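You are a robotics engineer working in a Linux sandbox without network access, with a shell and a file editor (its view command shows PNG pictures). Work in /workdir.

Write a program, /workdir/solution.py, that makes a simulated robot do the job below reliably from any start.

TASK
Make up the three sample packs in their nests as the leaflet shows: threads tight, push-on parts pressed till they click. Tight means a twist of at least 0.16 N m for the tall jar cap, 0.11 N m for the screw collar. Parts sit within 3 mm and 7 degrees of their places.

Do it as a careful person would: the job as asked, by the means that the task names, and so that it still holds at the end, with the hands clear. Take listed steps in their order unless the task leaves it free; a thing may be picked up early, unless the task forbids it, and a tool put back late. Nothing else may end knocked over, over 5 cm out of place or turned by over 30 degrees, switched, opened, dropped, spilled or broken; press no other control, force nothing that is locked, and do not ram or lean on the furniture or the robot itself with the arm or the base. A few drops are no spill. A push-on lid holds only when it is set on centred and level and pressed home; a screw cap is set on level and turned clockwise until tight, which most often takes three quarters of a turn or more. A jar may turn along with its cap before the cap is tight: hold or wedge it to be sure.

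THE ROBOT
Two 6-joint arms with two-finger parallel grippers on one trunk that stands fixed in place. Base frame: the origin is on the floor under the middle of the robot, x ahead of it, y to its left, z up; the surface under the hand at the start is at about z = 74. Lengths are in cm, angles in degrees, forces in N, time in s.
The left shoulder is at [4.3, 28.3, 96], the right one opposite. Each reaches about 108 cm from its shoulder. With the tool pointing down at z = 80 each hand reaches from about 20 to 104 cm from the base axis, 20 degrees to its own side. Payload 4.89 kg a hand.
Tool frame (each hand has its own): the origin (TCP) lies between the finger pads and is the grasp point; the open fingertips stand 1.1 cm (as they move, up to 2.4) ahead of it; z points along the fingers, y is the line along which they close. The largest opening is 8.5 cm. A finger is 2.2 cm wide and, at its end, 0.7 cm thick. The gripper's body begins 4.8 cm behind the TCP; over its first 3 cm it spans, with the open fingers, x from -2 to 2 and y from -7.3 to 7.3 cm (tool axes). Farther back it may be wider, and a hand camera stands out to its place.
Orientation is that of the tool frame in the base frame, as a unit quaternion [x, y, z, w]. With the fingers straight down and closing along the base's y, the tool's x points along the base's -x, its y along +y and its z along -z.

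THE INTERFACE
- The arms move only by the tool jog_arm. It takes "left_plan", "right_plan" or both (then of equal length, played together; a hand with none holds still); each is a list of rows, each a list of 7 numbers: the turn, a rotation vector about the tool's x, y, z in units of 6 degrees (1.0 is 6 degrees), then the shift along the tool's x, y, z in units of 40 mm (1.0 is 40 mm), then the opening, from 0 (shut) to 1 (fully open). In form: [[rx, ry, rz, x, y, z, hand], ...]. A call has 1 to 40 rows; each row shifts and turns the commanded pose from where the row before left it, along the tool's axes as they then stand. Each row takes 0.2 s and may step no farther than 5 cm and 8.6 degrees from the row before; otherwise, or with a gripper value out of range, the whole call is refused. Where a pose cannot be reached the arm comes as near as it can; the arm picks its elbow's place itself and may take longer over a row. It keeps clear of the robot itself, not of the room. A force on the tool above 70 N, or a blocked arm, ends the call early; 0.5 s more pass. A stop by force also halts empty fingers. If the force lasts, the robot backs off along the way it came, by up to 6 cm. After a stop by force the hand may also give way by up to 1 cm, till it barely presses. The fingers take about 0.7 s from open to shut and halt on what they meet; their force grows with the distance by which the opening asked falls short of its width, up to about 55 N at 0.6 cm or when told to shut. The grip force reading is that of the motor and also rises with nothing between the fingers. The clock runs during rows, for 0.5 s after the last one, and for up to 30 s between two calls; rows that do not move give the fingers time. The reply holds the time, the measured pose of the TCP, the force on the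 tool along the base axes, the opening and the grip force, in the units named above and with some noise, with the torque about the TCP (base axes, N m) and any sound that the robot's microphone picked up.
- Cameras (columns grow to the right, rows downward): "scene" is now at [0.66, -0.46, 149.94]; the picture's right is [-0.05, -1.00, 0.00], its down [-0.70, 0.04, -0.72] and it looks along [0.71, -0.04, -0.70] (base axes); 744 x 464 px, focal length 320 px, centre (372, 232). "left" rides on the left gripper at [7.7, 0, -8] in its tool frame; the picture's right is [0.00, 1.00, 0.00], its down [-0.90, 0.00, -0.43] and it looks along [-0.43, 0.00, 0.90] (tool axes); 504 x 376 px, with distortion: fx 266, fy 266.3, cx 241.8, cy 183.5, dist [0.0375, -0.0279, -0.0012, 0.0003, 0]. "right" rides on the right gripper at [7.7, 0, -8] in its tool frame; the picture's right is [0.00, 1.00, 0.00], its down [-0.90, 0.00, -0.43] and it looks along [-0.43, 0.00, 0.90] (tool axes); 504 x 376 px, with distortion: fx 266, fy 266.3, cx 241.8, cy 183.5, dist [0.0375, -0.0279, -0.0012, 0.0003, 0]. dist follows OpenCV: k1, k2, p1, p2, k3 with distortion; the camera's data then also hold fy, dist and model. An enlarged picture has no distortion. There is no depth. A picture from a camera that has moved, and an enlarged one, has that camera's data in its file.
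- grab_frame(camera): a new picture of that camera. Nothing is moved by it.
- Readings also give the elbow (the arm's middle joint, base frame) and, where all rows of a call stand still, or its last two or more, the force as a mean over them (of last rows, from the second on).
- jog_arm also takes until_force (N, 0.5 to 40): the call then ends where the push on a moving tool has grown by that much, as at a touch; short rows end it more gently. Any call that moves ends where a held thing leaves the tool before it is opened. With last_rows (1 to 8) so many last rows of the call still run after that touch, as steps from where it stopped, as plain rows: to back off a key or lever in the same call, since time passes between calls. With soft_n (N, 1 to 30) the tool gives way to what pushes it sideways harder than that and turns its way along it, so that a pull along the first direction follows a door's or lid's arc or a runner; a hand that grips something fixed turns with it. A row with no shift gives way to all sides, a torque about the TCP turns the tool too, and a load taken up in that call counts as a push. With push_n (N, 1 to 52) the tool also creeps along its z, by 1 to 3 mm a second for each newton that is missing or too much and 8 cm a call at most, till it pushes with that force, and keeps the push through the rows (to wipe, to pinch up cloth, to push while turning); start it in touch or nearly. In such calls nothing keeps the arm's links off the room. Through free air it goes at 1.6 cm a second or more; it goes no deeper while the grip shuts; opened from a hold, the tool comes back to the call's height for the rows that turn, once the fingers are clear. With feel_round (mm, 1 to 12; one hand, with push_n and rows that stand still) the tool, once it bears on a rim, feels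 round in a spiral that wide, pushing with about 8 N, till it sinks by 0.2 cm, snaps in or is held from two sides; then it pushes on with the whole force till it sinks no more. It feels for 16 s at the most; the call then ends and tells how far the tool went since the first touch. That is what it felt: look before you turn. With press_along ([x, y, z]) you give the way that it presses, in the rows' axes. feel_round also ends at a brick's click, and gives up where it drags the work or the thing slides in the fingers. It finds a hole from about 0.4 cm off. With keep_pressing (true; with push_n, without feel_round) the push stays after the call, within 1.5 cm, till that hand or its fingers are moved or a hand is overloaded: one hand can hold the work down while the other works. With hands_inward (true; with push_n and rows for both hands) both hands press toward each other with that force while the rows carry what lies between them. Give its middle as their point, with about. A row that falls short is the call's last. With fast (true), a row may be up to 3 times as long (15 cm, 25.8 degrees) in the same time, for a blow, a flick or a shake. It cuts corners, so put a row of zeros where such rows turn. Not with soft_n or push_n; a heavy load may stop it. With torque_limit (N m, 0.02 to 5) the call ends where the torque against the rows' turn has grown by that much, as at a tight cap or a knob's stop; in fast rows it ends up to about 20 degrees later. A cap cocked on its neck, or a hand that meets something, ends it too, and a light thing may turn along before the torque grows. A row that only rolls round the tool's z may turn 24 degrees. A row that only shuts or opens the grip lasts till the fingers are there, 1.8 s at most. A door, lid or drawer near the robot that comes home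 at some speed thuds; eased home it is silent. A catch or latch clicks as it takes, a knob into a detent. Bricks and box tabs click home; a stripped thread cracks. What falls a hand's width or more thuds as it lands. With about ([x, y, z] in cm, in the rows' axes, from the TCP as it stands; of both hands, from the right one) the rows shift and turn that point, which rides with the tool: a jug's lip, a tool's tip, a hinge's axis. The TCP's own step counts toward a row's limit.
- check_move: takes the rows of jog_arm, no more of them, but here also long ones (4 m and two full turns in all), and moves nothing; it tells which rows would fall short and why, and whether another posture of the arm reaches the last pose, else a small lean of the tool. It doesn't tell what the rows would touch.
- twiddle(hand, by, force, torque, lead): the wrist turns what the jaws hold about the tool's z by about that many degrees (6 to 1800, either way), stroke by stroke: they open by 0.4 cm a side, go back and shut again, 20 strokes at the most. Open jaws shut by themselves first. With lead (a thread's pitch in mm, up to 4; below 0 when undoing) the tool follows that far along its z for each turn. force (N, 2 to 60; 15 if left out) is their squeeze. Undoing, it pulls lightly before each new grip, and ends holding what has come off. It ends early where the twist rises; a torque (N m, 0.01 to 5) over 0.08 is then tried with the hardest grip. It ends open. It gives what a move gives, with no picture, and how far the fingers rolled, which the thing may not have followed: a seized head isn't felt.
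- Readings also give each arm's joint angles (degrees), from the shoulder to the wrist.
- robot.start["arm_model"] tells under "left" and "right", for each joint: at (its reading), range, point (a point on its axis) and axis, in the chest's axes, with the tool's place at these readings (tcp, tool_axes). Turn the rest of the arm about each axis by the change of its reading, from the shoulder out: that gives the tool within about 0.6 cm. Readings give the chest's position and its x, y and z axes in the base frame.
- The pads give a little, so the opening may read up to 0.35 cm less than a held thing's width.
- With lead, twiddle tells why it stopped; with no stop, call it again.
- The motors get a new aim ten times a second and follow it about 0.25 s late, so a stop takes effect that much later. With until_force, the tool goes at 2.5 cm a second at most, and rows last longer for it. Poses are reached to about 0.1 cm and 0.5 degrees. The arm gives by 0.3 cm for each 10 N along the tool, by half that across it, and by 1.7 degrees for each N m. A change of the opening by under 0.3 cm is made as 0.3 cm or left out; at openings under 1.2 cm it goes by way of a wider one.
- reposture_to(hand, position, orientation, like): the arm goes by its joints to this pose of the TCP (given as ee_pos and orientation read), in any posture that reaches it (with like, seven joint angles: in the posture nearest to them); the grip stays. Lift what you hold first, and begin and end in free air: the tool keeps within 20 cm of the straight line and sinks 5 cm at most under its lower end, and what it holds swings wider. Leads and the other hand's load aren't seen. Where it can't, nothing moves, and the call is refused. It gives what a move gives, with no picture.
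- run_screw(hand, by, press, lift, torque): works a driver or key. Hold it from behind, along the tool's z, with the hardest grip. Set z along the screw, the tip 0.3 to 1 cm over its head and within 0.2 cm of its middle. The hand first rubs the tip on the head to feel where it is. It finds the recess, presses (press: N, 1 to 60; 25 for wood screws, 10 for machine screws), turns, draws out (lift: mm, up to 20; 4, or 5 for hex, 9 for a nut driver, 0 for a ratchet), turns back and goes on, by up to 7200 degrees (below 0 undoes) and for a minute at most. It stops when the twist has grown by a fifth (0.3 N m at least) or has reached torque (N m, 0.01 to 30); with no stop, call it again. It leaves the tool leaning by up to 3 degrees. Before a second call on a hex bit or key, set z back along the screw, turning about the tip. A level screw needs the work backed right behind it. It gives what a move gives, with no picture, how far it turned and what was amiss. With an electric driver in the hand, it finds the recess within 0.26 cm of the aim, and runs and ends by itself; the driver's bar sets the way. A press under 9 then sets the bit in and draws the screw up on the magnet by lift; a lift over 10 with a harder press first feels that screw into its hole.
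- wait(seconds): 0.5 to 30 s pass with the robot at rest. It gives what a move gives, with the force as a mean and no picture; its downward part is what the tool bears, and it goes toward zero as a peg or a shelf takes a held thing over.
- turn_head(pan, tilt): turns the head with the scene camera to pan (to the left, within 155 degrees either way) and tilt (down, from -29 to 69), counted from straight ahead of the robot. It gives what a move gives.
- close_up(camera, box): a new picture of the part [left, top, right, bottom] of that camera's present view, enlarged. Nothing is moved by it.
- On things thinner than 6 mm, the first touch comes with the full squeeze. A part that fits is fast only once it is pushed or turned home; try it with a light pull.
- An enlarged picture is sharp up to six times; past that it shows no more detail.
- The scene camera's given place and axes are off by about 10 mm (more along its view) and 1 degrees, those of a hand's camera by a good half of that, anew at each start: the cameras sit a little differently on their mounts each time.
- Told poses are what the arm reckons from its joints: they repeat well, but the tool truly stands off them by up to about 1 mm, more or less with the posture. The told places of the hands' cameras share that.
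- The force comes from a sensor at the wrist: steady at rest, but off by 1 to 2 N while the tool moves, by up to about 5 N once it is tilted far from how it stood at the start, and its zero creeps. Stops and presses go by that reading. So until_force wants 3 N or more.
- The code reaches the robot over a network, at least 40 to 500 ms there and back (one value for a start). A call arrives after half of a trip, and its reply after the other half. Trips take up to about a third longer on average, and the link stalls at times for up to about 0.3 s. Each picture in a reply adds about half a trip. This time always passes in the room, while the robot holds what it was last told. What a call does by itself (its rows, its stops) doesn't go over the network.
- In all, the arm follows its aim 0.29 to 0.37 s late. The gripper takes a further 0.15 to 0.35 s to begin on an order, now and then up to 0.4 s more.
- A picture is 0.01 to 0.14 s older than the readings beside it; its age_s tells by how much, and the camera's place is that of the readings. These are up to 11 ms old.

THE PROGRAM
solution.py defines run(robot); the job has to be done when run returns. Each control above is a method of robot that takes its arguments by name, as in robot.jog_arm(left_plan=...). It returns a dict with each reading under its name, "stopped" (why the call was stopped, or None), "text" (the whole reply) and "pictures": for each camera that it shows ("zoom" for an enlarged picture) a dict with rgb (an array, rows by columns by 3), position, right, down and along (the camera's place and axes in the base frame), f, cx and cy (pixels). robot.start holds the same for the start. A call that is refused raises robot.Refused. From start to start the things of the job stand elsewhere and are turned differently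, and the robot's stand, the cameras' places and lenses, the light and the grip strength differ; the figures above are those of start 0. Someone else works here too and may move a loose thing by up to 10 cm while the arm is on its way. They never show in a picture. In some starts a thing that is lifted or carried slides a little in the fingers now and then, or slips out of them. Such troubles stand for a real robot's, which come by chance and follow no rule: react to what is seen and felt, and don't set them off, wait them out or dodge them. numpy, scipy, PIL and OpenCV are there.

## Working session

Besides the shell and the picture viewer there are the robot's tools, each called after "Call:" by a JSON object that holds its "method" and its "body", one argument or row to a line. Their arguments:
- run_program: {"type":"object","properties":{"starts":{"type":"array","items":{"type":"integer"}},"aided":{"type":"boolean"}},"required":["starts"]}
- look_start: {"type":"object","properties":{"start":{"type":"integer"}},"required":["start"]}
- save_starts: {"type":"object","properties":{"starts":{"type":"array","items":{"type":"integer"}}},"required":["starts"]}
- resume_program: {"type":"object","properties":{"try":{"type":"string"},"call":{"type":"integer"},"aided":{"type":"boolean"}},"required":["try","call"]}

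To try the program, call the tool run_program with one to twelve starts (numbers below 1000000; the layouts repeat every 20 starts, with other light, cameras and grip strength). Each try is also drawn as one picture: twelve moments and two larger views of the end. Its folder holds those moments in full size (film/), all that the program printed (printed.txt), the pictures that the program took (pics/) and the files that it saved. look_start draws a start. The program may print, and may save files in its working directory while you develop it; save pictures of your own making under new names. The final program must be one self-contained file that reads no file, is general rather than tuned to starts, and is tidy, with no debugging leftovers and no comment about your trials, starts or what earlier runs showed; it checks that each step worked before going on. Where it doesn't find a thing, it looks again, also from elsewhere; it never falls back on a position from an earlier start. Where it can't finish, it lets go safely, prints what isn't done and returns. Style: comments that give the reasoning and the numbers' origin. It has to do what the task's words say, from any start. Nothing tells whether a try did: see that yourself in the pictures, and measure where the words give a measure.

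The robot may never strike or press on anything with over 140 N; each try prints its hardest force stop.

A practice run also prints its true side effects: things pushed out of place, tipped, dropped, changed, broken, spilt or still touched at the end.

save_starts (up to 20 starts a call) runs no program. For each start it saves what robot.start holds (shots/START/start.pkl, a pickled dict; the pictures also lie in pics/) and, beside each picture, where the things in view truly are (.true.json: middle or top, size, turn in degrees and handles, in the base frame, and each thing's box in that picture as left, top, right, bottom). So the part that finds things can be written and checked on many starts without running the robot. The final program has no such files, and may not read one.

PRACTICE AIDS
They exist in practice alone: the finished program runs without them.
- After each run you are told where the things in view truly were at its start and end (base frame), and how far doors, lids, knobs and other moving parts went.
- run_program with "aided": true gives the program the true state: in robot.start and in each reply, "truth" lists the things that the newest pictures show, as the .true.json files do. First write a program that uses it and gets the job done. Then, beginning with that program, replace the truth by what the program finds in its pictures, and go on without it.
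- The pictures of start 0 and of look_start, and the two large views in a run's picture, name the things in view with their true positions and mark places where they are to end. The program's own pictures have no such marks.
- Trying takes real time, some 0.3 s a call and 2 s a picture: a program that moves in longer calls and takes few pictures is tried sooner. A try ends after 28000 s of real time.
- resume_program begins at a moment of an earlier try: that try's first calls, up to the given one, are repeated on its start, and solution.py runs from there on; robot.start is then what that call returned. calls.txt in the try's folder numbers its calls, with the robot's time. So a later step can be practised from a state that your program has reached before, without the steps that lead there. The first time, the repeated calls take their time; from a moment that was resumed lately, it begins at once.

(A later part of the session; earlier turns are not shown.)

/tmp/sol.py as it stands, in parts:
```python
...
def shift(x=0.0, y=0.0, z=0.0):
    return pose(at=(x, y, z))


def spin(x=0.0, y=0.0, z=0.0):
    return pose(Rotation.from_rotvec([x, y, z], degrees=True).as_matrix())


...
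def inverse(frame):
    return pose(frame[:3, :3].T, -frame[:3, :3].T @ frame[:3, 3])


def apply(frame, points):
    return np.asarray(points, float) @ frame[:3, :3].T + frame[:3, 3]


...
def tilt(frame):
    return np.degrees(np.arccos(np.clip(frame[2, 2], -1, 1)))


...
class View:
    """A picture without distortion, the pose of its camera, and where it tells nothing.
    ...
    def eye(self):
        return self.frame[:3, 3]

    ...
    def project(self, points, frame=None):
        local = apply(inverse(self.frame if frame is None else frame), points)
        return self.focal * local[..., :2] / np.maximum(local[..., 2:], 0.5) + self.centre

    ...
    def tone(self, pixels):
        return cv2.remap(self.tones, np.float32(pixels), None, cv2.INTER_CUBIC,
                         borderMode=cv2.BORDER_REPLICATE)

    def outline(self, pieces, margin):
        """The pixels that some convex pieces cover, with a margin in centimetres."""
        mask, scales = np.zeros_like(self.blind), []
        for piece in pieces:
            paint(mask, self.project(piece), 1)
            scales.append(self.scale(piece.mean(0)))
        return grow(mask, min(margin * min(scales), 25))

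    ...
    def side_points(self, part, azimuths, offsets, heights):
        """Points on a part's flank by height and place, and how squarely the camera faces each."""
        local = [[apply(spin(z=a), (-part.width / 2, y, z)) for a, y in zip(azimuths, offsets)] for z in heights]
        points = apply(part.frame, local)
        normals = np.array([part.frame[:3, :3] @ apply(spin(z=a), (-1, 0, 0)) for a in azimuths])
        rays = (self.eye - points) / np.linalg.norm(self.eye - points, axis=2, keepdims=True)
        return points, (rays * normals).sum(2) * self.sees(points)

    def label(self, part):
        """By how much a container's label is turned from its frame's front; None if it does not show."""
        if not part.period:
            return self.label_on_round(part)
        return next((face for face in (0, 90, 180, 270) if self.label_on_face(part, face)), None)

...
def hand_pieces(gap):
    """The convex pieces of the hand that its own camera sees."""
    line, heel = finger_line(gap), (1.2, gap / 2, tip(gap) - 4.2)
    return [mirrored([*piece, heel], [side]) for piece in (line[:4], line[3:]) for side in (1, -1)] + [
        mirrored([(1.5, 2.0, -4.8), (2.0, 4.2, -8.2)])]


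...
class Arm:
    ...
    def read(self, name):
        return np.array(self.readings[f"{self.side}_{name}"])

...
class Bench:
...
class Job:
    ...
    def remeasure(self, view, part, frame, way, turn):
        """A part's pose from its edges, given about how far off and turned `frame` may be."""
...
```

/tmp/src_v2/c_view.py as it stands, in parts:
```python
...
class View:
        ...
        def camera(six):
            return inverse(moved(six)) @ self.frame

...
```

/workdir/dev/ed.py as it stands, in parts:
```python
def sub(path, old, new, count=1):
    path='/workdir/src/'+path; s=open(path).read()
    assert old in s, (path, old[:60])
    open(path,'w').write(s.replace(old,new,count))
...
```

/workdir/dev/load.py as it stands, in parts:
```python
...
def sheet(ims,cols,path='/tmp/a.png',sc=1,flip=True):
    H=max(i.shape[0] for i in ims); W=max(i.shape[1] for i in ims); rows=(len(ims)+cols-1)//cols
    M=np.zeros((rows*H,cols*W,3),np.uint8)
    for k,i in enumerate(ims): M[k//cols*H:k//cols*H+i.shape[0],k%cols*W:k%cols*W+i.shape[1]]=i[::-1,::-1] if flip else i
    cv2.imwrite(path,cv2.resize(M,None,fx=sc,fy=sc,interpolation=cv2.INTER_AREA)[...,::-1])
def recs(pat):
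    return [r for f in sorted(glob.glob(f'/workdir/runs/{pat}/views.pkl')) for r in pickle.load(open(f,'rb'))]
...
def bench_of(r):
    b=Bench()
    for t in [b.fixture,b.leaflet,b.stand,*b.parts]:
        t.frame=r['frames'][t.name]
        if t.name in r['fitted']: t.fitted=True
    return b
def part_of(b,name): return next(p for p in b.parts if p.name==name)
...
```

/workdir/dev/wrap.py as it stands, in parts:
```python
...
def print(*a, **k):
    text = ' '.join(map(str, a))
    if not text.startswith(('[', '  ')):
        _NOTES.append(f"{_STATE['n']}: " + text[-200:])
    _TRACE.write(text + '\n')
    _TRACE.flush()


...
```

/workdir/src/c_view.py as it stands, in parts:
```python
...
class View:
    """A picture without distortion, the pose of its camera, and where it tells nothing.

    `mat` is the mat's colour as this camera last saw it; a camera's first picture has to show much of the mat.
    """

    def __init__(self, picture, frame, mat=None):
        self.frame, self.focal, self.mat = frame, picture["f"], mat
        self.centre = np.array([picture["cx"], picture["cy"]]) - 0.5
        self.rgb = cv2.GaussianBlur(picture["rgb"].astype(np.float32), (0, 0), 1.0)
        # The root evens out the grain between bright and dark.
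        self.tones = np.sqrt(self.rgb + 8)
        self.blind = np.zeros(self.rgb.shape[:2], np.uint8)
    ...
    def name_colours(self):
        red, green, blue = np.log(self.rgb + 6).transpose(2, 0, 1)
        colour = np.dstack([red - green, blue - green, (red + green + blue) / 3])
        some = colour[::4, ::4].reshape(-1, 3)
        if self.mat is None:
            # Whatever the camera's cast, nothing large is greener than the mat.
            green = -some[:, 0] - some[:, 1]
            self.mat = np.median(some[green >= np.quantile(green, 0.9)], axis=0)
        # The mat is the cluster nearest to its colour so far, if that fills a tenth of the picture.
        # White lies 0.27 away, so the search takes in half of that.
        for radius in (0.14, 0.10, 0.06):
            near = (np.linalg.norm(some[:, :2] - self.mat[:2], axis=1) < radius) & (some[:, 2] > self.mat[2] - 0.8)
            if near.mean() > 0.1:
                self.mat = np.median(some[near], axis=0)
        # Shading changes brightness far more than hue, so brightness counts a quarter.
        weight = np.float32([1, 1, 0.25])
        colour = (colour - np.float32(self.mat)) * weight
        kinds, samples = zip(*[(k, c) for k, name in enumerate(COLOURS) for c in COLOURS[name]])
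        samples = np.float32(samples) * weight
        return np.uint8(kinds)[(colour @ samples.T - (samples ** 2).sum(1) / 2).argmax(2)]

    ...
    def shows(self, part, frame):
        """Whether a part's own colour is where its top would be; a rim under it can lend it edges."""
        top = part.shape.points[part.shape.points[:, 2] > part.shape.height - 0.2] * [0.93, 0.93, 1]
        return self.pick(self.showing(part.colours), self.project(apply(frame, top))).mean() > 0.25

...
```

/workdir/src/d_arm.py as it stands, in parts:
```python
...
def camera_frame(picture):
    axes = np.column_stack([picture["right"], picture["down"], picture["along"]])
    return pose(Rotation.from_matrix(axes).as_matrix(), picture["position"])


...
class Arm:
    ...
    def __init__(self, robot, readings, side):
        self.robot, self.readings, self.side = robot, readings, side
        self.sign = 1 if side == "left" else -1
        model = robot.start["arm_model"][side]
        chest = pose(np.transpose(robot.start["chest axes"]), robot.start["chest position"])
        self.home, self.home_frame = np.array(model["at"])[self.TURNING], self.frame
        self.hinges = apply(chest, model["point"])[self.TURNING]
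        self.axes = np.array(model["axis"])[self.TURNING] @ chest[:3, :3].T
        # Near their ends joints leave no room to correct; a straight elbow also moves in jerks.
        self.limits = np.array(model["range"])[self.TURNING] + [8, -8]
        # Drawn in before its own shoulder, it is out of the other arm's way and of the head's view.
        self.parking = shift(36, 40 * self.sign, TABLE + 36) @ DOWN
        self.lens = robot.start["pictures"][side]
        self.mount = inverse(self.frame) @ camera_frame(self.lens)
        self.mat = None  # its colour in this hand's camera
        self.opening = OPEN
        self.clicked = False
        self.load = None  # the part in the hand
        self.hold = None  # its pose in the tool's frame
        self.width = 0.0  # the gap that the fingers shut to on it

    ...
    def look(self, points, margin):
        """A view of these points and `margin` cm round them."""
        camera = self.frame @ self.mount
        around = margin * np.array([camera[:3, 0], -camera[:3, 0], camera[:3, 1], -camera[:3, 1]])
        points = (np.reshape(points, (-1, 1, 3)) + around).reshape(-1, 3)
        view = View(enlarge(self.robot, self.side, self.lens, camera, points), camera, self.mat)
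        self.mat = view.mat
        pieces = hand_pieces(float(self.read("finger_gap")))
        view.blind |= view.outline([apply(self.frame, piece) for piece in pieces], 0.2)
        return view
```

```bash
cd /workdir; export OPENBLAS_NUM_THREADS=1; sed -n 120,200p dev/wrap.py; python3 - <<'E'
import pickle
r=pickle.load(open('/workdir/runs/016_start0/views.pkl','rb'))
print(len(r)); print({k:(type(v).__name__ if k in('pic','frames','truth') else v) for k,v in r[15].items()})
E
ls runs/029*/ | head -12; ls -d runs/02[5-9]* runs/03[014]*
```

```text
    if len(views) == 1:
        _say(f"measure -> share {r[1]:.2f} moved {r[0][:3, 3] - f[:3, 3]} {rotvec(r[0] @ inverse(f))}")
    return r


_RECS = []
_look0, _jobinit = Arm.look, Job.__init__


def _job_init(self, robot):
    _STATE['job'] = self
    _jobinit(self, robot)


def _look(arm, *a, **k):
    import sys, copy
    view = _look0(arm, *a, **k)
    f, callers, part, b = sys._getframe(1), [], None, _STATE['job'].bench
    while f and f.f_code.co_name != 'work':
        callers.append(f.f_code.co_name)
        if part is None and f.f_locals.get('part') is not None:
            part = f.f_locals['part'].name
        f = f.f_back
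    _RECS.append(dict(n=_STATE['n'], side=arm.side, tool=arm.frame, mount=arm.mount.copy(), gap=float(arm.read('finger_gap')), callers=callers, part=part,
                      pic=_LOG[-1][2]['pictures']['zoom'], truth=copy.deepcopy(_STATE['truth']), fresh=[t['name'] for t in _LOG[-1][2].get('truth') or []],
                      hold=arm.hold if arm.load else None, fitted=[p.name for p in b.parts if p.fitted],
                      frames={t.name: (None if t.frame is None else t.frame.copy()) for t in [b.fixture, b.leaflet, b.stand, *b.parts]}))
    return view


Arm.look, Job.__init__ = _look, _job_init
_trace(Job, 'study', None, lambda r, j, a, p: f"{r} {_err(p)}")


def run(robot):
    try:
        _plain_run(_Proxy(robot))
    except Exception:
        _tb.print_exc()
        print(_tb.format_exc())
    finally:
        _pickle.dump(_LOG, open('log.pkl', 'wb'))
        _pickle.dump(_RECS, open('recs.pkl', 'wb'))
        _print('\n'.join(_NOTES)[-900:])
67
{'run': 'runs/016_start0', 'n': 56, 'file': 'runs/016_start0/pics/070_zoom.png', 'side': 'right', 'tool': array([[-9.45516563e-01, -3.25565851e-01, -2.30332902e-03,
         9.12400000e+01],
       [-3.25569854e-01,  9.45516563e-01,  1.64294798e-03,
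        -2.34400000e+01],
       [ 1.64294798e-03,  2.30332902e-03, -9.99995998e-01,
         8.28000000e+01],
       [ 0.00000000e+00,  0.00000000e+00,  0.00000000e+00,
         1.00000000e+00]]), 'mount': array([[ 5.83958802e-03, -9.01574641e-01, -4.32584172e-01,
         7.16659267e+00],
       [ 9.99925606e-01,  6.31950055e-04,  1.21812211e-02,
         2.99186410e-02],
       [-1.07089085e-02, -4.32623124e-01,  9.01511260e-01,
        -8.01996979e+00],
       [ 0.00000000e+00,  0.00000000e+00,  0.00000000e+00,
         1.00000000e+00]]), 'gap': 8.53, 'callers': ['find_front', 'fit'], 'part': 'square bottle', 'pic': 'dict', 'truth': 'dict', 'fresh': ['square jar', 'refill pod', 'sealing disc', 'square bottle', 'dip tube pump', 'airless barrel', 'follower piston', 'tall jar cap', 'screw collar', 'spout head', 'airless pump', 'airless actuator', 'blue overcap', 'dip tube stand', 'approved bin', 'leaflet'], 'hold': None, 'frames': 'dict', 'fitted': ['square jar']}
runs/029_start62/:
calls.txt
film
film.png
log.pkl
pics
printed.txt
recs.pkl
solution.py
trace.txt

runs/029_start65/:
runs/025_start40
runs/025_start41
runs/025_start42
runs/025_start43
runs/025_start44
runs/025_start51
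runs/025_start54
runs/025_start59
runs/026_start43
runs/027_start43
runs/028_start20
runs/029_start62
runs/029_start65
runs/029_start67
runs/029_start69
runs/030_start67
runs/031_start67
runs/034_start73
runs/034_start76
```

```bash
cd /workdir; export OPENBLAS_NUM_THREADS=1; cat > dev/labeldata.py <<'E'
exec(open('/workdir/dev/load.py').read())
import json,os
out=[]
for rp in sorted(glob.glob('/workdir/runs/*/recs.pkl')):
    run=os.path.dirname(rp)
    try: R=pickle.load(open(rp,'rb'))
    except Exception as e: continue
    files=[(f,json.load(open(f))) for f in sorted(glob.glob(run+'/pics/*zoom.json'))]
    def file_of(r):
        for f,j in files:
            if np.allclose(j['position'],r['pic']['position'],atol=.011) and abs(j['f']-r['pic']['f'])<.11 and abs(j['cx']-r['pic']['cx'])<.11 and abs(j['age_s']-r['pic']['age_s'])<.002:
                return (glob.glob(f[:-5]+'.png')+glob.glob(f[:-5]+'.jpg')+[None])[0]
    mats={}
    for r in R:
        want=r['part']=='airless barrel' and ('look_at_seat' in r['callers'] or 'find_front' in r['callers']) and 'airless barrel' in r['fresh']
        if r['side'] in mats and not want: continue
        f=file_of(r)
        if not f: continue
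        p=dict(r['pic']); p['rgb']=cv2.imread(f)[...,::-1].copy()
        if r['side'] not in mats:
            mats[r['side']]=View(p,np.eye(4)).mat
        if not want: continue
        t=r['truth']['airless barrel']
        if t['tilt']>3: continue
        v=View(p,r['tool']@r['mount'],mats[r['side']])
        v.blind|=v.outline([apply(r['tool'],q) for q in hand_pieces(r['gap'])],0.2)
        b=bench_of(r); part=part_of(b,'airless barrel')
        seat='look_at_seat' in r['callers']
        start=b.seat(part) if seat else part.frame
        start=shift(*start[:3,3])@spin(z=t['yaw']+90)
        part.frame=start
        class J: bench=b
        frame,share=Job.remeasure(J,v,part,start,0.1 if seat else .15,2)
        if share<.5: continue
        out.append(dict(run=run[-14:],file=f,pic=p,cam=v.frame,mat=v.mat,blind=np.packbits(v.blind),frame=frame,seat=seat,share=share,packed=len([x for x in b.parts if x.fitted and x.nest==-1])))
print(len(out),sum(o['seat'] for o in out))
pickle.dump(out,open('/tmp/labels.pkl','wb'))
E
time python3 dev/labeldata.py
```

```text
142 51
real	0m27.321s
user	0m24.758s
sys	0m1.706s
```

```bash
cd /workdir; export OPENBLAS_NUM_THREADS=1; cat > dev/labeleval.py <<'E'
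exec(open('/workdir/dev/load.py').read())
D=pickle.load(open('/tmp/labels.pkl','rb'))
def get(o):
    v=View(o['pic'],o['cam'],o['mat']); v.blind=np.unpackbits(o['blind'])[:v.blind.size].reshape(v.blind.shape)
    part=part_of(Bench(),'airless barrel'); part.frame=o['frame']
    return v,part
def facing_az(v,part):
    e=apply(inverse(part.frame),v.eye); return np.degrees(np.arctan2(-e[1],-e[0]))
def strip(v,part):
    az=np.arange(-100,101,.5)
    pts,f=v.side_points(part,az,0*az,np.linspace(6.8,3.8,50))
    im=np.uint8(np.clip(v.tone(v.project(pts))**2-8,0,255)); im[f<0.0]=0
    for a in (-52,0,52): im[:6,int(2*(a+100))]=(255,0,0); im[-6:,int(2*(a+100))]=(255,0,0)
    return im
E
python3 - <<'E'
exec(open('/workdir/dev/labeleval.py').read())
ims=[];E=[]
for o in D:
    v,part=get(o); l=v.label(part); a=facing_az(v,part)
    if o['seat']:
        im=strip(v,part); cv2.putText(im,f"{o['run']} {l} v{a:.0f}",(2,45),0,.35,(255,255,0),1); ims.append(im); E.append(l)
print(E)
sheet(ims,3,flip=False)
E
```

```text
[np.float64(-1.0), np.float64(1.0), np.float64(1.0), np.float64(2.0), np.float64(1.0), np.float64(1.0), np.float64(0.0), np.float64(-2.0), np.float64(-1.0), np.float64(0.0), np.float64(-1.0), np.float64(1.0), np.float64(0.0), np.float64(-1.0), np.float64(-1.0), np.float64(-1.0), np.float64(0.0), np.float64(0.0), np.float64(0.0), np.float64(-1.0), np.float64(1.0), np.float64(1.0), np.float64(0.0), np.float64(2.0), np.float64(1.0), np.float64(-1.0), np.float64(0.0), np.float64(0.0), np.float64(1.0), np.float64(-1.0), np.float64(1.0), np.float64(1.0), np.float64(2.0), np.float64(0.0), np.float64(1.0), np.float64(1.0), np.float64(1.0), np.float64(2.0), np.float64(0.0), np.float64(-1.0), np.float64(-2.0), np.float64(-2.0), np.float64(-2.0), np.float64(-1.0), np.float64(-1.0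), np.float64(-1.0), np.float64(-1.0), np.float64(-1.0), np.float64(-1.0), np.float64(2.0), np.float64(1.0)]
```

View /tmp/a.png

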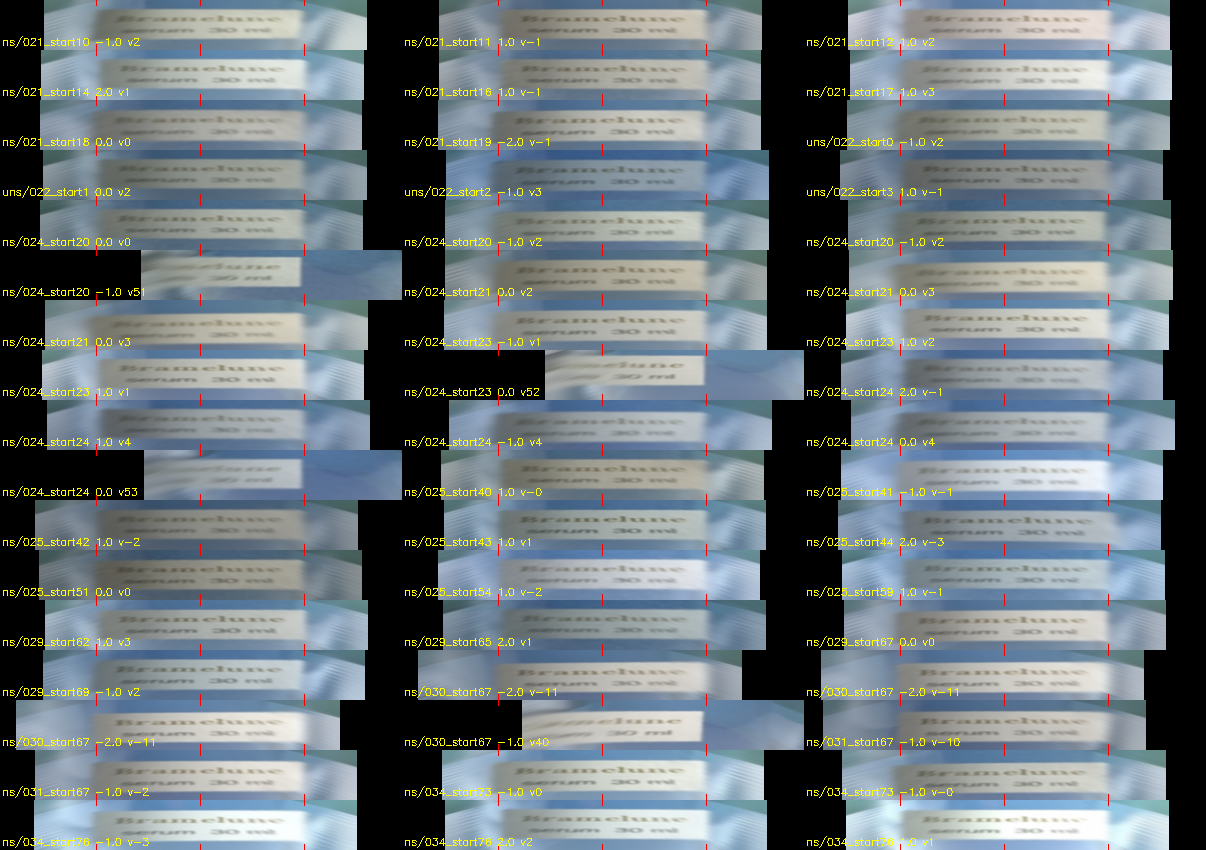

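```bash
cd /workdir; export OPENBLAS_NUM_THREADS=1; cat > dev/drift.py <<'E'
exec(open('/workdir/dev/load.py').read())
import json,os
for rp in sorted(glob.glob('/workdir/runs/02[4-9]*/recs.pkl')+glob.glob('/workdir/runs/03*/recs.pkl')):
    run=os.path.dirname(rp); R=pickle.load(open(rp,'rb'))
    files=[(f,json.load(open(f))) for f in sorted(glob.glob(run+'/pics/*zoom.json'))]
    def file_of(r):
        for f,j in files:
            if np.allclose(j['position'],r['pic']['position'],atol=.011) and abs(j['f']-r['pic']['f'])<.11 and abs(j['cx']-r['pic']['cx'])<.11 and abs(j['age_s']-r['pic']['age_s'])<.002:
                return (glob.glob(f[:-5]+'.png')+glob.glob(f[:-5]+'.jpg')+[None])[0]
    H={}
    for r in R:
        f=file_of(r)
        if not f: continue
        p=dict(r['pic']); p['rgb']=cv2.imread(f)[...,::-1].copy()
        h=H.setdefault(r['side'],[]); h.append(View(p,np.eye(4),h[-1] if h else None).mat)
    for s,h in H.items():
        h=np.array(h); print(run[-12:],s,len(h),h[0],'min',(h-h[0]).min(0),'max',(h-h[0]).max(0))
E
time python3 dev/drift.py | awk '{print}' | cut -c1-150
```

```text
/024_start20 right 188 [-0.321 -0.101  4.501] min [-0.011 -0.012 -0.336] max [0.066 0.023 0.307]
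/024_start20 left 226 [-0.342 -0.082  4.383] min [-0.022 -0.011 -0.251] max [0.038 0.01  0.214]
/024_start21 right 96 [-0.272 -0.15   4.651] min [-0.014 -0.006 -0.225] max [0.051 0.021 0.211]
/024_start21 left 59 [-0.275 -0.132  4.737] min [-0.007 -0.005 -0.284] max [0.037 0.011 0.102]
/024_start23 right 213 [-0.276 -0.091  4.892] min [-0.026 -0.01  -0.253] max [0.058 0.021 0.195]
/024_start23 left 112 [-0.326 -0.045  4.769] min [-0.023 -0.009 -0.184] max [0.135 0.04  0.348]
/024_start24 right 242 [-0.329 -0.026  4.61 ] min [-0.018 -0.01  -0.224] max [0.043 0.021 0.267]
/024_start24 left 88 [-0.3   -0.046  4.643] min [-0.012 -0.008 -0.204] max [0.049 0.017 0.192]
/025_start40 right 47 [-0.273 -0.139  4.736] min [-0.018 -0.012 -0.231] max [0.029 0.015 0.18 ]
/025_start40 left 27 [-0.294 -0.125  4.736] min [-0.02  -0.006 -0.353] max [0.02  0.004 0.089]
/025_start41 right 41 [-0.329 -0.01   4.898] min [-0.016 -0.009 -0.157] max [0.013 0.019 0.197]
/025_start41 left 27 [-0.308 -0.052  4.824] min [-0.006 -0.006 -0.29 ] max [0.018 0.006 0.194]
/025_start42 right 38 [-0.283 -0.096  4.509] min [-0.013 -0.007 -0.145] max [0.028 0.008 0.197]
/025_start42 left 37 [-0.315 -0.065  4.531] min [-0.027 -0.006 -0.293] max [0.029 0.012 0.031]
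/025_start43 right 50 [-0.33  -0.064  4.78 ] min [-0.02  -0.007 -0.344] max [0.014 0.02  0.044]
/025_start43 left 21 [-0.333 -0.052  4.728] min [-0.01  -0.005 -0.281] max [0.039 0.006 0.032]
/025_start44 right 70 [-0.341 -0.016  4.677] min [-0.016 -0.01  -0.14 ] max [0.039 0.013 0.328]
/025_start44 left 27 [-0.265 -0.105  4.603] min [-0.008 -0.008 -0.176] max [0.018 0.006 0.2  ]
/025_start51 right 41 [-0.264 -0.153  4.709] min [-0.017 -0.007 -0.221] max [0.013 0.012 0.175]
/025_start51 left 48 [-0.276 -0.124  4.54 ] min [-0.013 -0.006 -0.36 ] max [0.05  0.016 0.148]
/025_start54 right 46 [-0.316 -0.016  4.766] min [-0.017 -0.007 -0.18 ] max [0.03  0.01  0.146]
/025_start54 left 26 [-0.316 -0.034  4.869] min [-0.023 -0.012 -0.222] max [0.017 0.004 0.081]
/025_start59 right 41 [-0.362 -0.012  4.649] min [-0.025 -0.006 -0.054] max [0.026 0.016 0.238]
/025_start59 left 31 [-0.334 -0.03   4.913] min [-0.026 -0.008 -0.315] max [0.027 0.004 0.   ]
/028_start20 left 10 [-0.342 -0.085  4.523] min [ 0.    -0.006 -0.235] max [0.034 0.005 0.136]
/028_start20 right 14 [-0.32  -0.105  4.709] min [-0.003 -0.004 -0.266] max [0.036 0.008 0.114]
/029_start62 right 140 [-0.301 -0.07   4.865] min [-0.019 -0.006 -0.097] max [0.044 0.03  0.268]
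/029_start62 left 144 [-0.294 -0.086  4.84 ] min [-0.029 -0.011 -0.266] max [0.034 0.013 0.174]
/029_start65 right 226 [-0.351 -0.039  4.63 ] min [-0.023 -0.009 -0.409] max [0.053 0.02  0.248]
/029_start65 left 116 [-0.297 -0.047  5.021] min [-0.022 -0.008 -0.41 ] max [0.093 0.03  0.073]
/029_start67 right 156 [-0.281 -0.081  4.769] min [-0.024 -0.008 -0.353] max [0.09  0.028 0.244]
/029_start67 left 103 [-0.238 -0.103  4.748] min [-0.019 -0.01  -0.334] max [0.106 0.036 0.186]
/029_start69 right 95 [-0.348 -0.028  4.663] min [-0.019 -0.007 -0.269] max [0.037 0.014 0.164]
/029_start69 left 49 [-0.347 -0.018  4.751] min [-0.011 -0.008 -0.262] max [0.046 0.016 0.038]
/030_start67 right 44 [-0.279 -0.085  4.702] min [-0.013 -0.    -0.117] max [0.022 0.013 0.173]
/030_start67 left 24 [-0.24  -0.102  4.57 ] min [-0.003 -0.003 -0.184] max [0.006 0.006 0.122]
/031_start67 right 5 [-0.279 -0.085  4.704] min [-0.003  0.    -0.104] max [0.    0.002 0.036]
/034_start73 right 41 [-0.3   -0.088  4.844] min [-0.013 -0.006 -0.126] max [0.017 0.018 0.23 ]
/034_start73 left 50 [-0.289 -0.089  4.795] min [-0.032 -0.012 -0.19 ] max [0.017 0.01  0.08 ]
/034_start76 right 55 [-0.339 -0.053  4.917] min [-0.022 -0.008 -0.188] max [0.042 0.013 0.18 ]
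/034_start76 left 44 [-0.319 -0.08   5.064] min [-0.03  -0.01  -0.243] max [0.023 0.008 0.143]
real	2m10.700s
user	1m50.554s
sys	0m16.540s
```

```bash
cd /workdir; export OPENBLAS_NUM_THREADS=1; python3 - <<'E'
exec(open('dev/ed.py').read())
sub('src/d_arm.py','''        self.mat = None  # its colour in this hand's camera
''','''        self.mat = View(self.lens, camera_frame(self.lens)).mat  # its colour in this hand's camera
''')
sub('src/d_arm.py','''        self.mat = view.mat
''','')
sub('src/c_view.py','''    `mat` is the mat's colour as this camera last saw it; a camera's first picture has to show much of the mat.
''','''    `mat` is about the mat's colour in this camera. Without it, the mat has to fill a tenth of the picture.
''')
sub('src/c_view.py','''        # The mat is the cluster nearest to its colour so far, if that fills a tenth of the picture.
        # White lies 0.27 away, so the search takes in half of that.
''','''        # Exposure differs from picture to picture, so the mat is sought anew, if enough of it shows.
        # White lies 0.27 away, so the search takes in half of that; the black fingers are 1.25 darker.
''')
E
dev/mk.sh
```

```text
2067 solution.pyTraceback (most recent call last):
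  File "<stdin>", line 2, in <module>
  File "<string>", line 2, in sub
FileNotFoundError: [Errno 2] No such file or directory: '/workdir/src/src/d_arm.py'
```

```bash
cd /workdir; export OPENBLAS_NUM_THREADS=1; python3 - <<'E'
exec(open('dev/ed.py').read())
sub('d_arm.py','''        self.mat = None  # its colour in this hand's camera
''','''        self.mat = View(self.lens, camera_frame(self.lens)).mat  # its colour in this hand's camera
''')
sub('d_arm.py','''        self.mat = view.mat
''','')
sub('c_view.py','''    `mat` is the mat's colour as this camera last saw it; a camera's first picture has to show much of the mat.
''','''    `mat` is about the mat's colour in this camera. Without it, the mat has to fill a tenth of the picture.
''')
sub('c_view.py','''        # The mat is the cluster nearest to its colour so far, if that fills a tenth of the picture.
        # White lies 0.27 away, so the search takes in half of that.
''','''        # Exposure differs from picture to picture, so the mat is sought anew, if enough of it shows.
        # White lies 0.27 away, so the search takes in half of that; the black fingers are 1.25 darker.
''')
E
dev/mk.sh
```

```text
2066 solution.py
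```

Call:
{"method": "run_program", "body": {
  "starts": [10815,7509,11916,378],
  "aided": true
}}

```text
start 10815: the program ran to its end; ended at 930 s after 418 calls; force stops 0; side effects: none; picture: runs/042_start10815/film.png
truly, at the start (base frame, cm): square jar middle [75.8, 25.1, 76.3], turned 48.0 degrees; refill pod middle [86.0, 37.7, 76.2], turned -176.0 degrees; sealing disc middle [57.5, 6.8, 75.0], turned 28.0 degrees; square bottle middle [76.1, -32.8, 78.0], turned 119.0 degrees; dip tube pump middle [82.2, -42.6, 79.2], turned -96.0 degrees; airless barrel middle [53.2, -44.7, 77.9], turned 115.0 degrees; follower piston middle [94.4, -41.8, 74.8], turned 78.0 degrees; tall jar cap middle [59.0, 19.8, 75.5], turned -78.0 degrees; screw collar middle [70.7, -48.3, 74.9], turned -13.0 degrees; spout head middle [49.1, -20.7, 75.0], turned -9.0 degrees; airless pump middle [66.9, -40.3, 75.8], turned -155.0 degrees; airless actuator middle [75.2, 13.6, 74.8], turned 100.0 degrees; blue overcap middle [63.4, -0.3, 75.5], turned 134.0 degrees; dip tube stand middle [82.2, -42.6, 77.6], turned -96.0 degrees
truly, at the end (base frame, cm): square jar middle [73.5, -0.4, 77.7], turned -92.0 degrees; sealing disc middle [73.5, -0.5, 80.8], turned 26.0 degrees; square bottle middle [73.5, -9.0, 79.4], turned -91.0 degrees; airless barrel middle [73.5, -17.6, 79.3], turned -87.0 degrees; follower piston middle [73.6, -17.6, 76.6], turned 101.0 degrees; tall jar cap middle [73.5, -0.4, 80.7], turned 98.0 degrees; screw collar middle [73.5, -9.0, 83.0], turned 24.0 degrees; spout head middle [72.7, -9.0, 86.0], turned -88.0 degrees; airless pump middle [73.5, -17.6, 84.1], turned -140.0 degrees; airless actuator middle [73.5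, -17.6, 85.9], turned 70.0 degrees; blue overcap middle [73.5, -17.6, 85.8], turned 120.0 degrees
106: trying again: the airless barrel has slipped
134: trying again: the refill pod is not where it was
418: all three packs are made up

start 7509: the program ran to its end; ended at 822 s after 434 calls; force stops 0; side effects: none; picture: runs/042_start7509/film.png
truly, at the start (base frame, cm): square jar middle [82.1, 14.3, 76.3], turned 175.0 degrees; refill pod middle [63.0, -3.2, 76.2], turned 64.0 degrees; sealing disc middle [66.9, 7.0, 75.0], turned 162.0 degrees; square bottle middle [59.5, -45.7, 78.0], turned 42.0 degrees; dip tube pump middle [74.7, -30.7, 79.2], turned -74.0 degrees; airless barrel middle [56.7, -33.1, 77.9], turned -139.0 degrees; follower piston middle [58.8, -24.4, 74.8], turned 44.0 degrees; tall jar cap middle [65.6, 17.0, 75.5], turned -38.0 degrees; screw collar middle [82.6, -16.5, 74.9], turned -159.0 degrees; spout head middle [89.0, -39.2, 75.0], turned -74.0 degrees; airless pump middle [63.3, -33.3, 75.8], turned 90.0 degrees; airless actuator middle [76.3, 22.1, 74.8], turned -96.0 degrees; blue overcap middle [77.1, 37.1, 75.5], turned 158.0 degrees; dip tube stand middle [74.7, -30.7, 77.6], turned -74.0 degrees
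truly, at the end (base frame, cm): square jar middle [73.5, -0.4, 77.7], turned -91.0 degrees; refill pod middle [73.5, -0.4, 78.2], turned 64.0 degrees; sealing disc middle [73.5, -0.4, 80.7], turned 160.0 degrees; square bottle middle [73.5, -9.0, 79.4], turned -92.0 degrees; airless barrel middle [73.5, -17.6, 79.3], turned -91.0 degrees; tall jar cap middle [73.5, -0.4, 80.7], turned 134.0 degrees; screw collar middle [73.5, -9.0, 83.0], turned -137.0 degrees; spout head middle [72.6, -9.0, 86.0], turned -90.0 degrees; airless pump middle [73.5, -17.6, 84.1], turned 107.0 degrees; airless actuator middle [73.5, -17.6, 85.9], turned -137.0 degrees; blue overcap middle [73.5, -17.6, 85.8], turned 111.0 degrees
149: trying again: the follower piston has slipped
434: all three packs are made up

start 11916: the program ran to its end; ended at 809 s after 423 calls; force stops 0; side effects: none; picture: runs/042_start11916/film.png
truly, at the start (base frame, cm): square jar middle [63.1, -3.9, 76.3], turned 18.0 degrees; refill pod middle [90.9, 19.8, 76.2], turned 122.0 degrees; sealing disc middle [55.5, 17.3, 75.0], turned -51.0 degrees; square bottle middle [66.5, -42.9, 78.0], turned 96.0 degrees; dip tube pump middle [79.9, -23.6, 79.2], turned -106.0 degrees; airless barrel middle [84.0, -8.6, 77.9], turned 163.0 degrees; follower piston middle [80.0, -30.6, 74.8], turned -59.0 degrees; tall jar cap middle [64.8, 29.9, 75.5], turned -176.0 degrees; screw collar middle [63.5, -27.0, 74.9], turned 174.0 degrees; spout head middle [60.0, -11.4, 75.0], turned -162.0 degrees; airless pump middle [62.8, -17.1, 75.8], turned 164.0 degrees; airless actuator middle [97.0, 35.8, 74.8], turned 97.0 degrees; blue overcap middle [76.9, 21.4, 75.5], turned -27.0 degrees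; dip tube stand middle [79.9, -23.6, 77.6], turned -106.0 degrees; leaflet middle [97.6, -7.3, 87.3], turned -90.0 degrees
truly, at the end (base frame, cm): square jar middle [73.5, 9.6, 77.7], turned -92.0 degrees; refill pod middle [73.5, 9.6, 78.2], turned 119.0 degrees; sealing disc middle [73.5, 9.6, 80.7], turned -54.0 degrees; square bottle middle [73.5, 1.0, 79.4], turned -92.0 degrees; dip tube pump middle [73.6, 1.0, 81.4], turned -91.0 degrees; airless barrel middle [73.5, -7.6, 79.3], turned -93.0 degrees; follower piston middle [73.5, -7.6, 76.6], turned -44.0 degrees; tall jar cap middle [73.5, 9.6, 80.7], turned -3.0 degrees; screw collar middle [73.5, 1.0, 83.0], turned -167.0 degrees; spout head middle [72.7, 1.0, 86.0], turned -89.0 degrees; airless pump middle [73.5, -7.6, 84.1], turned 171.0 degrees; blue overcap middle [73.5, -7.6, 85.8], turned -60.0 degrees
48: trying again: the square jar has slipped
423: all three packs are made up

start 378: the program ran to its end; ended at 772 s after 409 calls; force stops 0; side effects: none; picture: runs/042_start378/film.png
truly, at the start (base frame, cm): square jar middle [59.2, 31.4, 76.3], turned 128.0 degrees; refill pod middle [83.9, 3.3, 76.2], turned 152.0 degrees; sealing disc middle [80.2, 27.6, 75.0], turned 136.0 degrees; square bottle middle [48.4, -18.1, 78.0], turned 124.0 degrees; dip tube pump middle [75.1, -25.9, 79.2], turned -116.0 degrees; airless barrel middle [84.5, -7.6, 77.9], turned 63.0 degrees; follower piston middle [61.1, -24.8, 74.8], turned 66.0 degrees; tall jar cap middle [56.9, 14.5, 75.5], turned 12.0 degrees; screw collar middle [86.5, -46.1, 74.9], turned -143.0 degrees; spout head middle [62.2, -33.4, 75.0], turned 165.0 degrees; airless pump middle [93.2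, -30.0, 75.8], turned 162.0 degrees; airless actuator middle [87.1, 14.6, 74.8], turned 163.0 degrees; blue overcap middle [87.9, 25.1, 75.5], turned -79.0 degrees; dip tube stand middle [75.1, -25.9, 77.6], turned -116.0 degrees
truly, at the end (base frame, cm): square jar middle [73.5, 4.6, 77.7], turned -92.0 degrees; sealing disc middle [73.5, 4.5, 80.8], turned 120.0 degrees; square bottle middle [73.5, -4.0, 79.4], turned -92.0 degrees; dip tube pump middle [73.5, -4.0, 81.4], turned -100.0 degrees; airless barrel middle [73.5, -12.6, 79.3], turned -89.0 degrees; tall jar cap middle [73.5, 4.6, 80.7], turned -176.0 degrees; screw collar middle [73.5, -4.0, 83.0], turned -107.0 degrees; spout head middle [72.6, -4.0, 86.0], turned -88.0 degrees; airless pump middle [73.5, -12.6, 84.1], turned 177.0 degrees; airless actuator middle [73.5, -12.6, 85.9], turned 134.0 degrees; blue overcap middle [73.5, -12.6, 85.8], turned -109.0 degrees
409: all three packs are made up
```

```bash
cd /workdir; for r in 10815 7509 11916; do echo "== $r"; grep -n -B9 -A12 'has slipped' runs/042_start$r/trace.txt | cut -c1-230 | grep -v measure; done
```

```text
== 10815
94-[  99  248.6]   find_front -> airless barrel at [ 53.19 -44.64  77.98] yaw -155 tilt 0 ERR [-0.01  0.06  0.08] yaw 0 truetilt 0
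95-[  99  248.6]   plan -> right final=True pick yaw -155 slant 0 put yaw 0 slant 0 tilt 0 open 5.0 goal [ 73.55 -17.65  75.4 ]
97-[ 103  256.4]     jog 6 {'until_force': 8} z 81.92 F [0.2, -0.6, -0.1] Tz 0.03 gap 5.01  
98-[ 105  259.5]   take -> airless barrel at [ 53.21 -44.67  77.97] yaw -155 tilt 0 ERR [0.01 0.03 0.07] yaw 0 truetilt 0 gap 3.41 hold [-0.04 -0.03  7.79  0.19 -0.31 -0.04]
99-[ 106  265.3]   jog 39 {} z 84.77 F [-0.3, -0.7, 0.4] Tz 0.02 gap 0.0 stopped in row 25 (right hand): the held thing left the tool; the comm 
100:trying again: the airless barrel has slipped
101-[ 114  285.6]     study -> True airless barrel at [ 65.54 -28.88  77.9 ] yaw -8 tilt 0 ERR [0.04 0.02 0.  ] yaw 45 truetilt 0
102-[ 114  285.6]   look_round -> True airless barrel at [ 65.54 -28.88  77.9 ] yaw -8 tilt 0 ERR [0.04 0.02 0.  ] yaw 45 truetilt 0
104-[ 116  302.9]   find_front -> airless barrel at [ 65.55 -28.86  77.94] yaw -55 tilt 0 ERR [0.05 0.04 0.04] yaw -2 truetilt 0
105-[ 116  302.9]   plan -> right final=True pick yaw -10 slant 0 put yaw 45 slant 0 tilt 0 open 5.0 goal [ 73.55 -17.65  75.4 ]
107-[ 120  310.7]     jog 6 {'until_force': 8} z 81.85 F [-0.1, -0.3, 0.4] Tz 0.02 gap 5.04  
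108-[ 121  313.1]   take -> airless barrel at [ 65.55 -28.85  77.95] yaw -55 tilt 0 ERR [0.05 0.05 0.05] yaw -2 truetilt 0 gap 3.41 hold [-0.   -0.03  7.8   0.21 -0.11 45.33]
111-[ 123  317.9]     check_hold -> True airless barrel at [ 73.57 -17.59  82.23] yaw 0 tilt 0 ERR [-0.03  0.01  0.03] yaw -2 truetilt 0 hold [-0.01 -0.01  7.78]
== 7509
137-[ 141  274.3] fit -> dip tube pump fitted=True
138-[ 141  274.3] fit =========== follower piston
140-[ 143  277.9]   look_round -> True follower piston at [ 58.8  -24.42  74.8 ] yaw -0 tilt 0 ERR [-0.   -0.02 -0.  ] yaw -134 truetilt 0
141-[ 143  277.9]   plan -> right final=True pick yaw -0 slant 0 put yaw 0 slant 0 tilt 0 open 4.2 goal [ 73.62 -17.67  75.8 ]
143-[ 147  285.2]     jog 3 {'until_force': 8} z 77.17 F [-0.1, -0.1, 0.0] Tz 0.01 gap 4.22  
144-[ 148  287.2]   take -> follower piston at [ 58.72 -24.44  74.86] yaw -0 tilt 0 ERR [-0.08 -0.04  0.06] yaw -134 truetilt 0 gap 2.59 hold [ 0.01  0.    3.11 -0.   -0.23 -0.  ]
145-[ 149  289.6]   jog 14 {} z 87.23 F [-0.1, -0.3, -0.6] Tz -0.01 gap 0.0 stopped in row 9 (right hand): the held thing left the tool; the comma 
146:trying again: the follower piston has slipped
147-[ 157  307.1]     study -> True follower piston at [ 66.31 -21.67  74.8 ] yaw 2 tilt 0 ERR [ 0.01 -0.07  0.  ] yaw -131 truetilt 0
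148-[ 157  307.1]   look_round -> True follower piston at [ 66.31 -21.67  74.8 ] yaw 2 tilt 0 ERR [ 0.01 -0.07  0.  ] yaw -131 truetilt 0
149-[ 157  307.1]   plan -> right final=True pick yaw 2 slant 0 put yaw 0 slant 0 tilt 0 open 4.2 goal [ 73.62 -17.67  75.8 ]
151-[ 161  323.1]     jog 3 {'until_force': 8} z 77.19 F [0.0, 0.1, 0.5] Tz 0.0 gap 4.22  
152-[ 162  325.1]   take -> follower piston at [ 66.22 -21.66  74.86] yaw 2 tilt 0 ERR [-0.08 -0.06  0.06] yaw -131 truetilt 0 gap 2.62 hold [-0.03 -0.02  3.13  0.35 -0.11  0.39]
155-[ 164  328.1]     check_hold -> True follower piston at [ 73.58 -17.64  85.38] yaw 0 tilt 0 ERR [-0.12 -0.04  0.08] yaw -131 truetilt 0 hold [ 0.01 -0.01  3.08]
157-[ 164  328.1]   line_up -> [-0.11  0.03  0.  ]
158-[ 166  331.9]     jog 7 {'until_force': 5} z 85.63 F [-0.9, -0.2, 1.3] Tz 0.0 gap 2.62 stopped in row 7 (right hand): the force on the tool changed by as muc 
== 11916
45-[  38   82.2]   look_round -> True square jar at [63.09 -3.93 76.34] yaw 19 tilt 0 ERR [-0.01 -0.03  0.04] yaw -89 truetilt 0
48-[  42   90.4]   find_front -> square jar at [63.14 -3.93 76.31] yaw 108 tilt 0 ERR [ 0.04 -0.03  0.01] yaw -0 truetilt 0
49-[  42   90.4]   plan -> right final=True pick yaw 108 slant 0 put yaw -0 slant 0 tilt 0 open 6.8 goal [73.52  9.57 75.4 ]
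51-[  46   97.0]     jog 6 {'until_force': 8} z 78.21 F [0.3, 0.2, -0.2] Tz 0.01 gap 6.84  
52-[  47   99.2]   take -> square jar at [63.14 -3.92 76.28] yaw 108 tilt 0 ERR [ 0.04 -0.02 -0.12] yaw -0 truetilt 0 gap 5.21 hold [ 0.01  0.    4.28 -0.02  0.16  0.09]
53-[  48  101.6]   jog 22 {} z 82.48 F [0.1, -0.7, 0.2] Tz 0.02 gap 0.0 stopped in row 9 (right hand): the held thing left the tool; the comma 
54:trying again: the square jar has slipped
55-[  57  128.9]     study -> True square jar at [65.12 -1.19 76.35] yaw 2 tilt 0 ERR [-0.08  0.01  0.05] yaw -90 truetilt 0
56-[  57  128.9]   look_round -> True square jar at [65.12 -1.19 76.35] yaw 2 tilt 0 ERR [-0.08  0.01  0.05] yaw -90 truetilt 0
59-[  63  159.9]   find_front -> square jar at [65.17 -1.24 76.3 ] yaw 92 tilt 0 ERR [-0.03 -0.04 -0.  ] yaw 0 truetilt 0
60-[  63  159.9]   plan -> right final=True pick yaw -178 slant 0 put yaw 90 slant 0 tilt 0 open 6.8 goal [73.52  9.57 75.4 ]
62-[  67  168.6]     jog 6 {'until_force': 8} z 78.25 F [0.6, 0.0, 0.7] Tz 0.01 gap 6.84  
63-[  68  170.8]   take -> square jar at [65.18 -1.19 76.31] yaw 92 tilt 0 ERR [-0.02  0.01 -0.09] yaw 0 truetilt 0 gap 5.21 hold [ 0.01  0.02  4.29 -0.18  0.18 89.73]
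66-[  70  175.5]     check_hold -> True square jar at [73.51  9.56 80.64] yaw -0 tilt 0 ERR [ 0.01 -0.04 -0.06] yaw -0 truetilt 0 hold [-0.01 -0.01  4.29]
```

```bash
cd /workdir; for r in 10815 7509 11916 378; do echo "== $r"; grep 'look_at_seat.*airless barrel' runs/042_start$r/trace.txt | cut -c1-230; tail -5 runs/042_start$r/trace.txt | cut -c1-200 | grep measure; done
```

```text
== 10815
[ 129  331.0]   look_at_seat -> True airless barrel at [ 73.61 -17.61  79.25] yaw 2 tilt 1 ERR [ 0.11 -0.01 -0.05] yaw 0 truetilt 0 off seat [ 0.07 -0.05  1.02  2.15]
[ 416  923.3] look_at_seat -> True airless barrel at [ 73.64 -17.62  79.28] yaw -1 tilt 1 ERR [ 0.14 -0.02 -0.02] yaw -4 truetilt 0 off seat [ 0.1  -0.02  0.6   1.  ]
[ 416  923.3]   measure -> share 0.75 moved [ 0.1  -0.01 -0.02] [-0.59 -0.07  0.  ]
== 7509
[ 105  208.7]   look_at_seat -> True airless barrel at [ 73.67 -17.67  79.22] yaw 1 tilt 1 ERR [ 0.17 -0.07 -0.08] yaw 1 truetilt 0 off seat [ 0.05 -0.08  0.82  0.93]
[ 433  815.5] look_at_seat -> True airless barrel at [ 73.72 -17.65  79.27] yaw -4 tilt 0 ERR [ 0.22 -0.05 -0.03] yaw -3 truetilt 0 off seat [ 0.11 -0.03  0.38  4.  ]
[ 433  815.5]   measure -> share 0.76 moved [ 0.11 -0.01 -0.03] [-0.37 -0.11  0.  ]
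== 11916
[ 127  292.0]   look_at_seat -> True airless barrel at [73.42 -7.67 79.34] yaw 4 tilt 0 ERR [-0.08 -0.07  0.04] yaw 3 truetilt 0 off seat [0.04 0.04 0.18 4.14]
[ 137  307.3]   look_at_seat -> True airless barrel at [73.42 -7.66 79.34] yaw -1 tilt 0 ERR [-0.08 -0.06  0.04] yaw 2 truetilt 0 off seat [0.04 0.04 0.14 0.8 ]
[ 422  803.1] look_at_seat -> True airless barrel at [73.47 -7.67 79.32] yaw -1 tilt 0 ERR [-0.03 -0.07  0.02] yaw 2 truetilt 0 off seat [0.06 0.02 0.12 1.  ]
[ 422  803.1]   measure -> share 0.84 moved [ 0.03 -0.04  0.02] [0.   0.12 0.  ]
== 378
[ 115  237.2]   look_at_seat -> True airless barrel at [ 73.5  -12.51  79.32] yaw -0 tilt 0 ERR [0.   0.09 0.02] yaw -1 truetilt 0 off seat [0.15 0.02 0.45 0.2 ]
[ 407  764.5] look_at_seat -> True airless barrel at [ 73.5  -12.63  79.3 ] yaw 1 tilt 0 ERR [ 0.   -0.03  0.  ] yaw 0 truetilt 0 off seat [0.02 0.   0.38 1.  ]
[ 407  764.5]   measure -> share 0.89 moved [-0.02  0.01  0.  ] [-0.16  0.35  0.  ]
```

```bash
cd /workdir; export OPENBLAS_NUM_THREADS=1; python3 dev/labeldata.py; python3 - <<'E'
exec(open('/workdir/dev/labeleval.py').read())
import json
# add the two unaided views of 10815
R=pickle.load(open('runs/042_start10815/recs.pkl','rb')); r=R[-1]
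s=pickle.load(open('runs/042_start10815/log.pkl','rb'))[0][2]
o0=[o for o in D if '10815' in o['run']][-1]
nom=inverse(camera_frame(r['pic']))@r['tool']@r['mount']
for n,y in ((464,0),(475,6)):
    p=json.load(open(f'runs/035_start10815/pics/{n}_zoom.json')); p['rgb']=cv2.imread(f'runs/035_start10815/pics/{n}_zoom.png')[...,::-1].copy()
    v=View(p,camera_frame(p)@nom,o0['mat']); b=bench_of(r); part=part_of(b,'airless barrel')
    start=shift(*b.seat(part)[:3,3])@spin(z=y); part.frame=start
    class J: bench=b
    frame,share=Job.remeasure(J,v,part,start,0.1,2)
    print(n,share,frame[:3,3]-start[:3,3],tilt(frame))
    D.append(dict(run=f'035_10815_{n}',file='',pic=p,cam=v.frame,mat=v.mat,blind=np.packbits(v.blind),frame=frame,seat=True,share=share,packed=5))
pickle.dump(D,open('/tmp/labels.pkl','wb'))
ims=[]
for o in [o for o in D if o['seat']][-11:]:
    v,part=get(o); l=v.label(part); a=facing_az(v,part)
    im=cv2.resize(strip(v,part),None,fx=1.5,fy=1.5); cv2.putText(im,f"{o['run']} {l} v{a:.0f}",(2,70),0,.4,(255,255,0),1)
    low,high,half=part.label; az=np.arange(-100,101,.5)
    pts,f=v.side_points(part,az,0*az,np.linspace(low+.2,high-.2,24))
    red,_,blue=2*np.log(np.median(v.tone(v.project(pts)),axis=0)).T
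    w=red-blue-v.mat[0]+v.mat[1]
    g=np.zeros((90,im.shape[1],3),np.uint8)
    for y in (-.2,0.04,.2): cv2.line(g,(0,int(45-y*100)),(600,int(45-y*100)),(80,80,80))
    for a_ in (-52,52): cv2.line(g,(int(3*(a_+100)),0),(int(3*(a_+100)),90),(120,0,0))
    cv2.polylines(g,[np.int32(np.c_[3*(az+100),45-w*100])],False,(255,255,255))
    ims.append(np.vstack([im,g]))
sheet(ims,2,flip=False)
E
```

```text
164 60
464 0.6984126984126984 [ 0.117  0.001 -0.016] 0.9040465487007071
475 0.6984126984126984 [ 0.09  -0.035 -0.016] 1.0662993624963253
```

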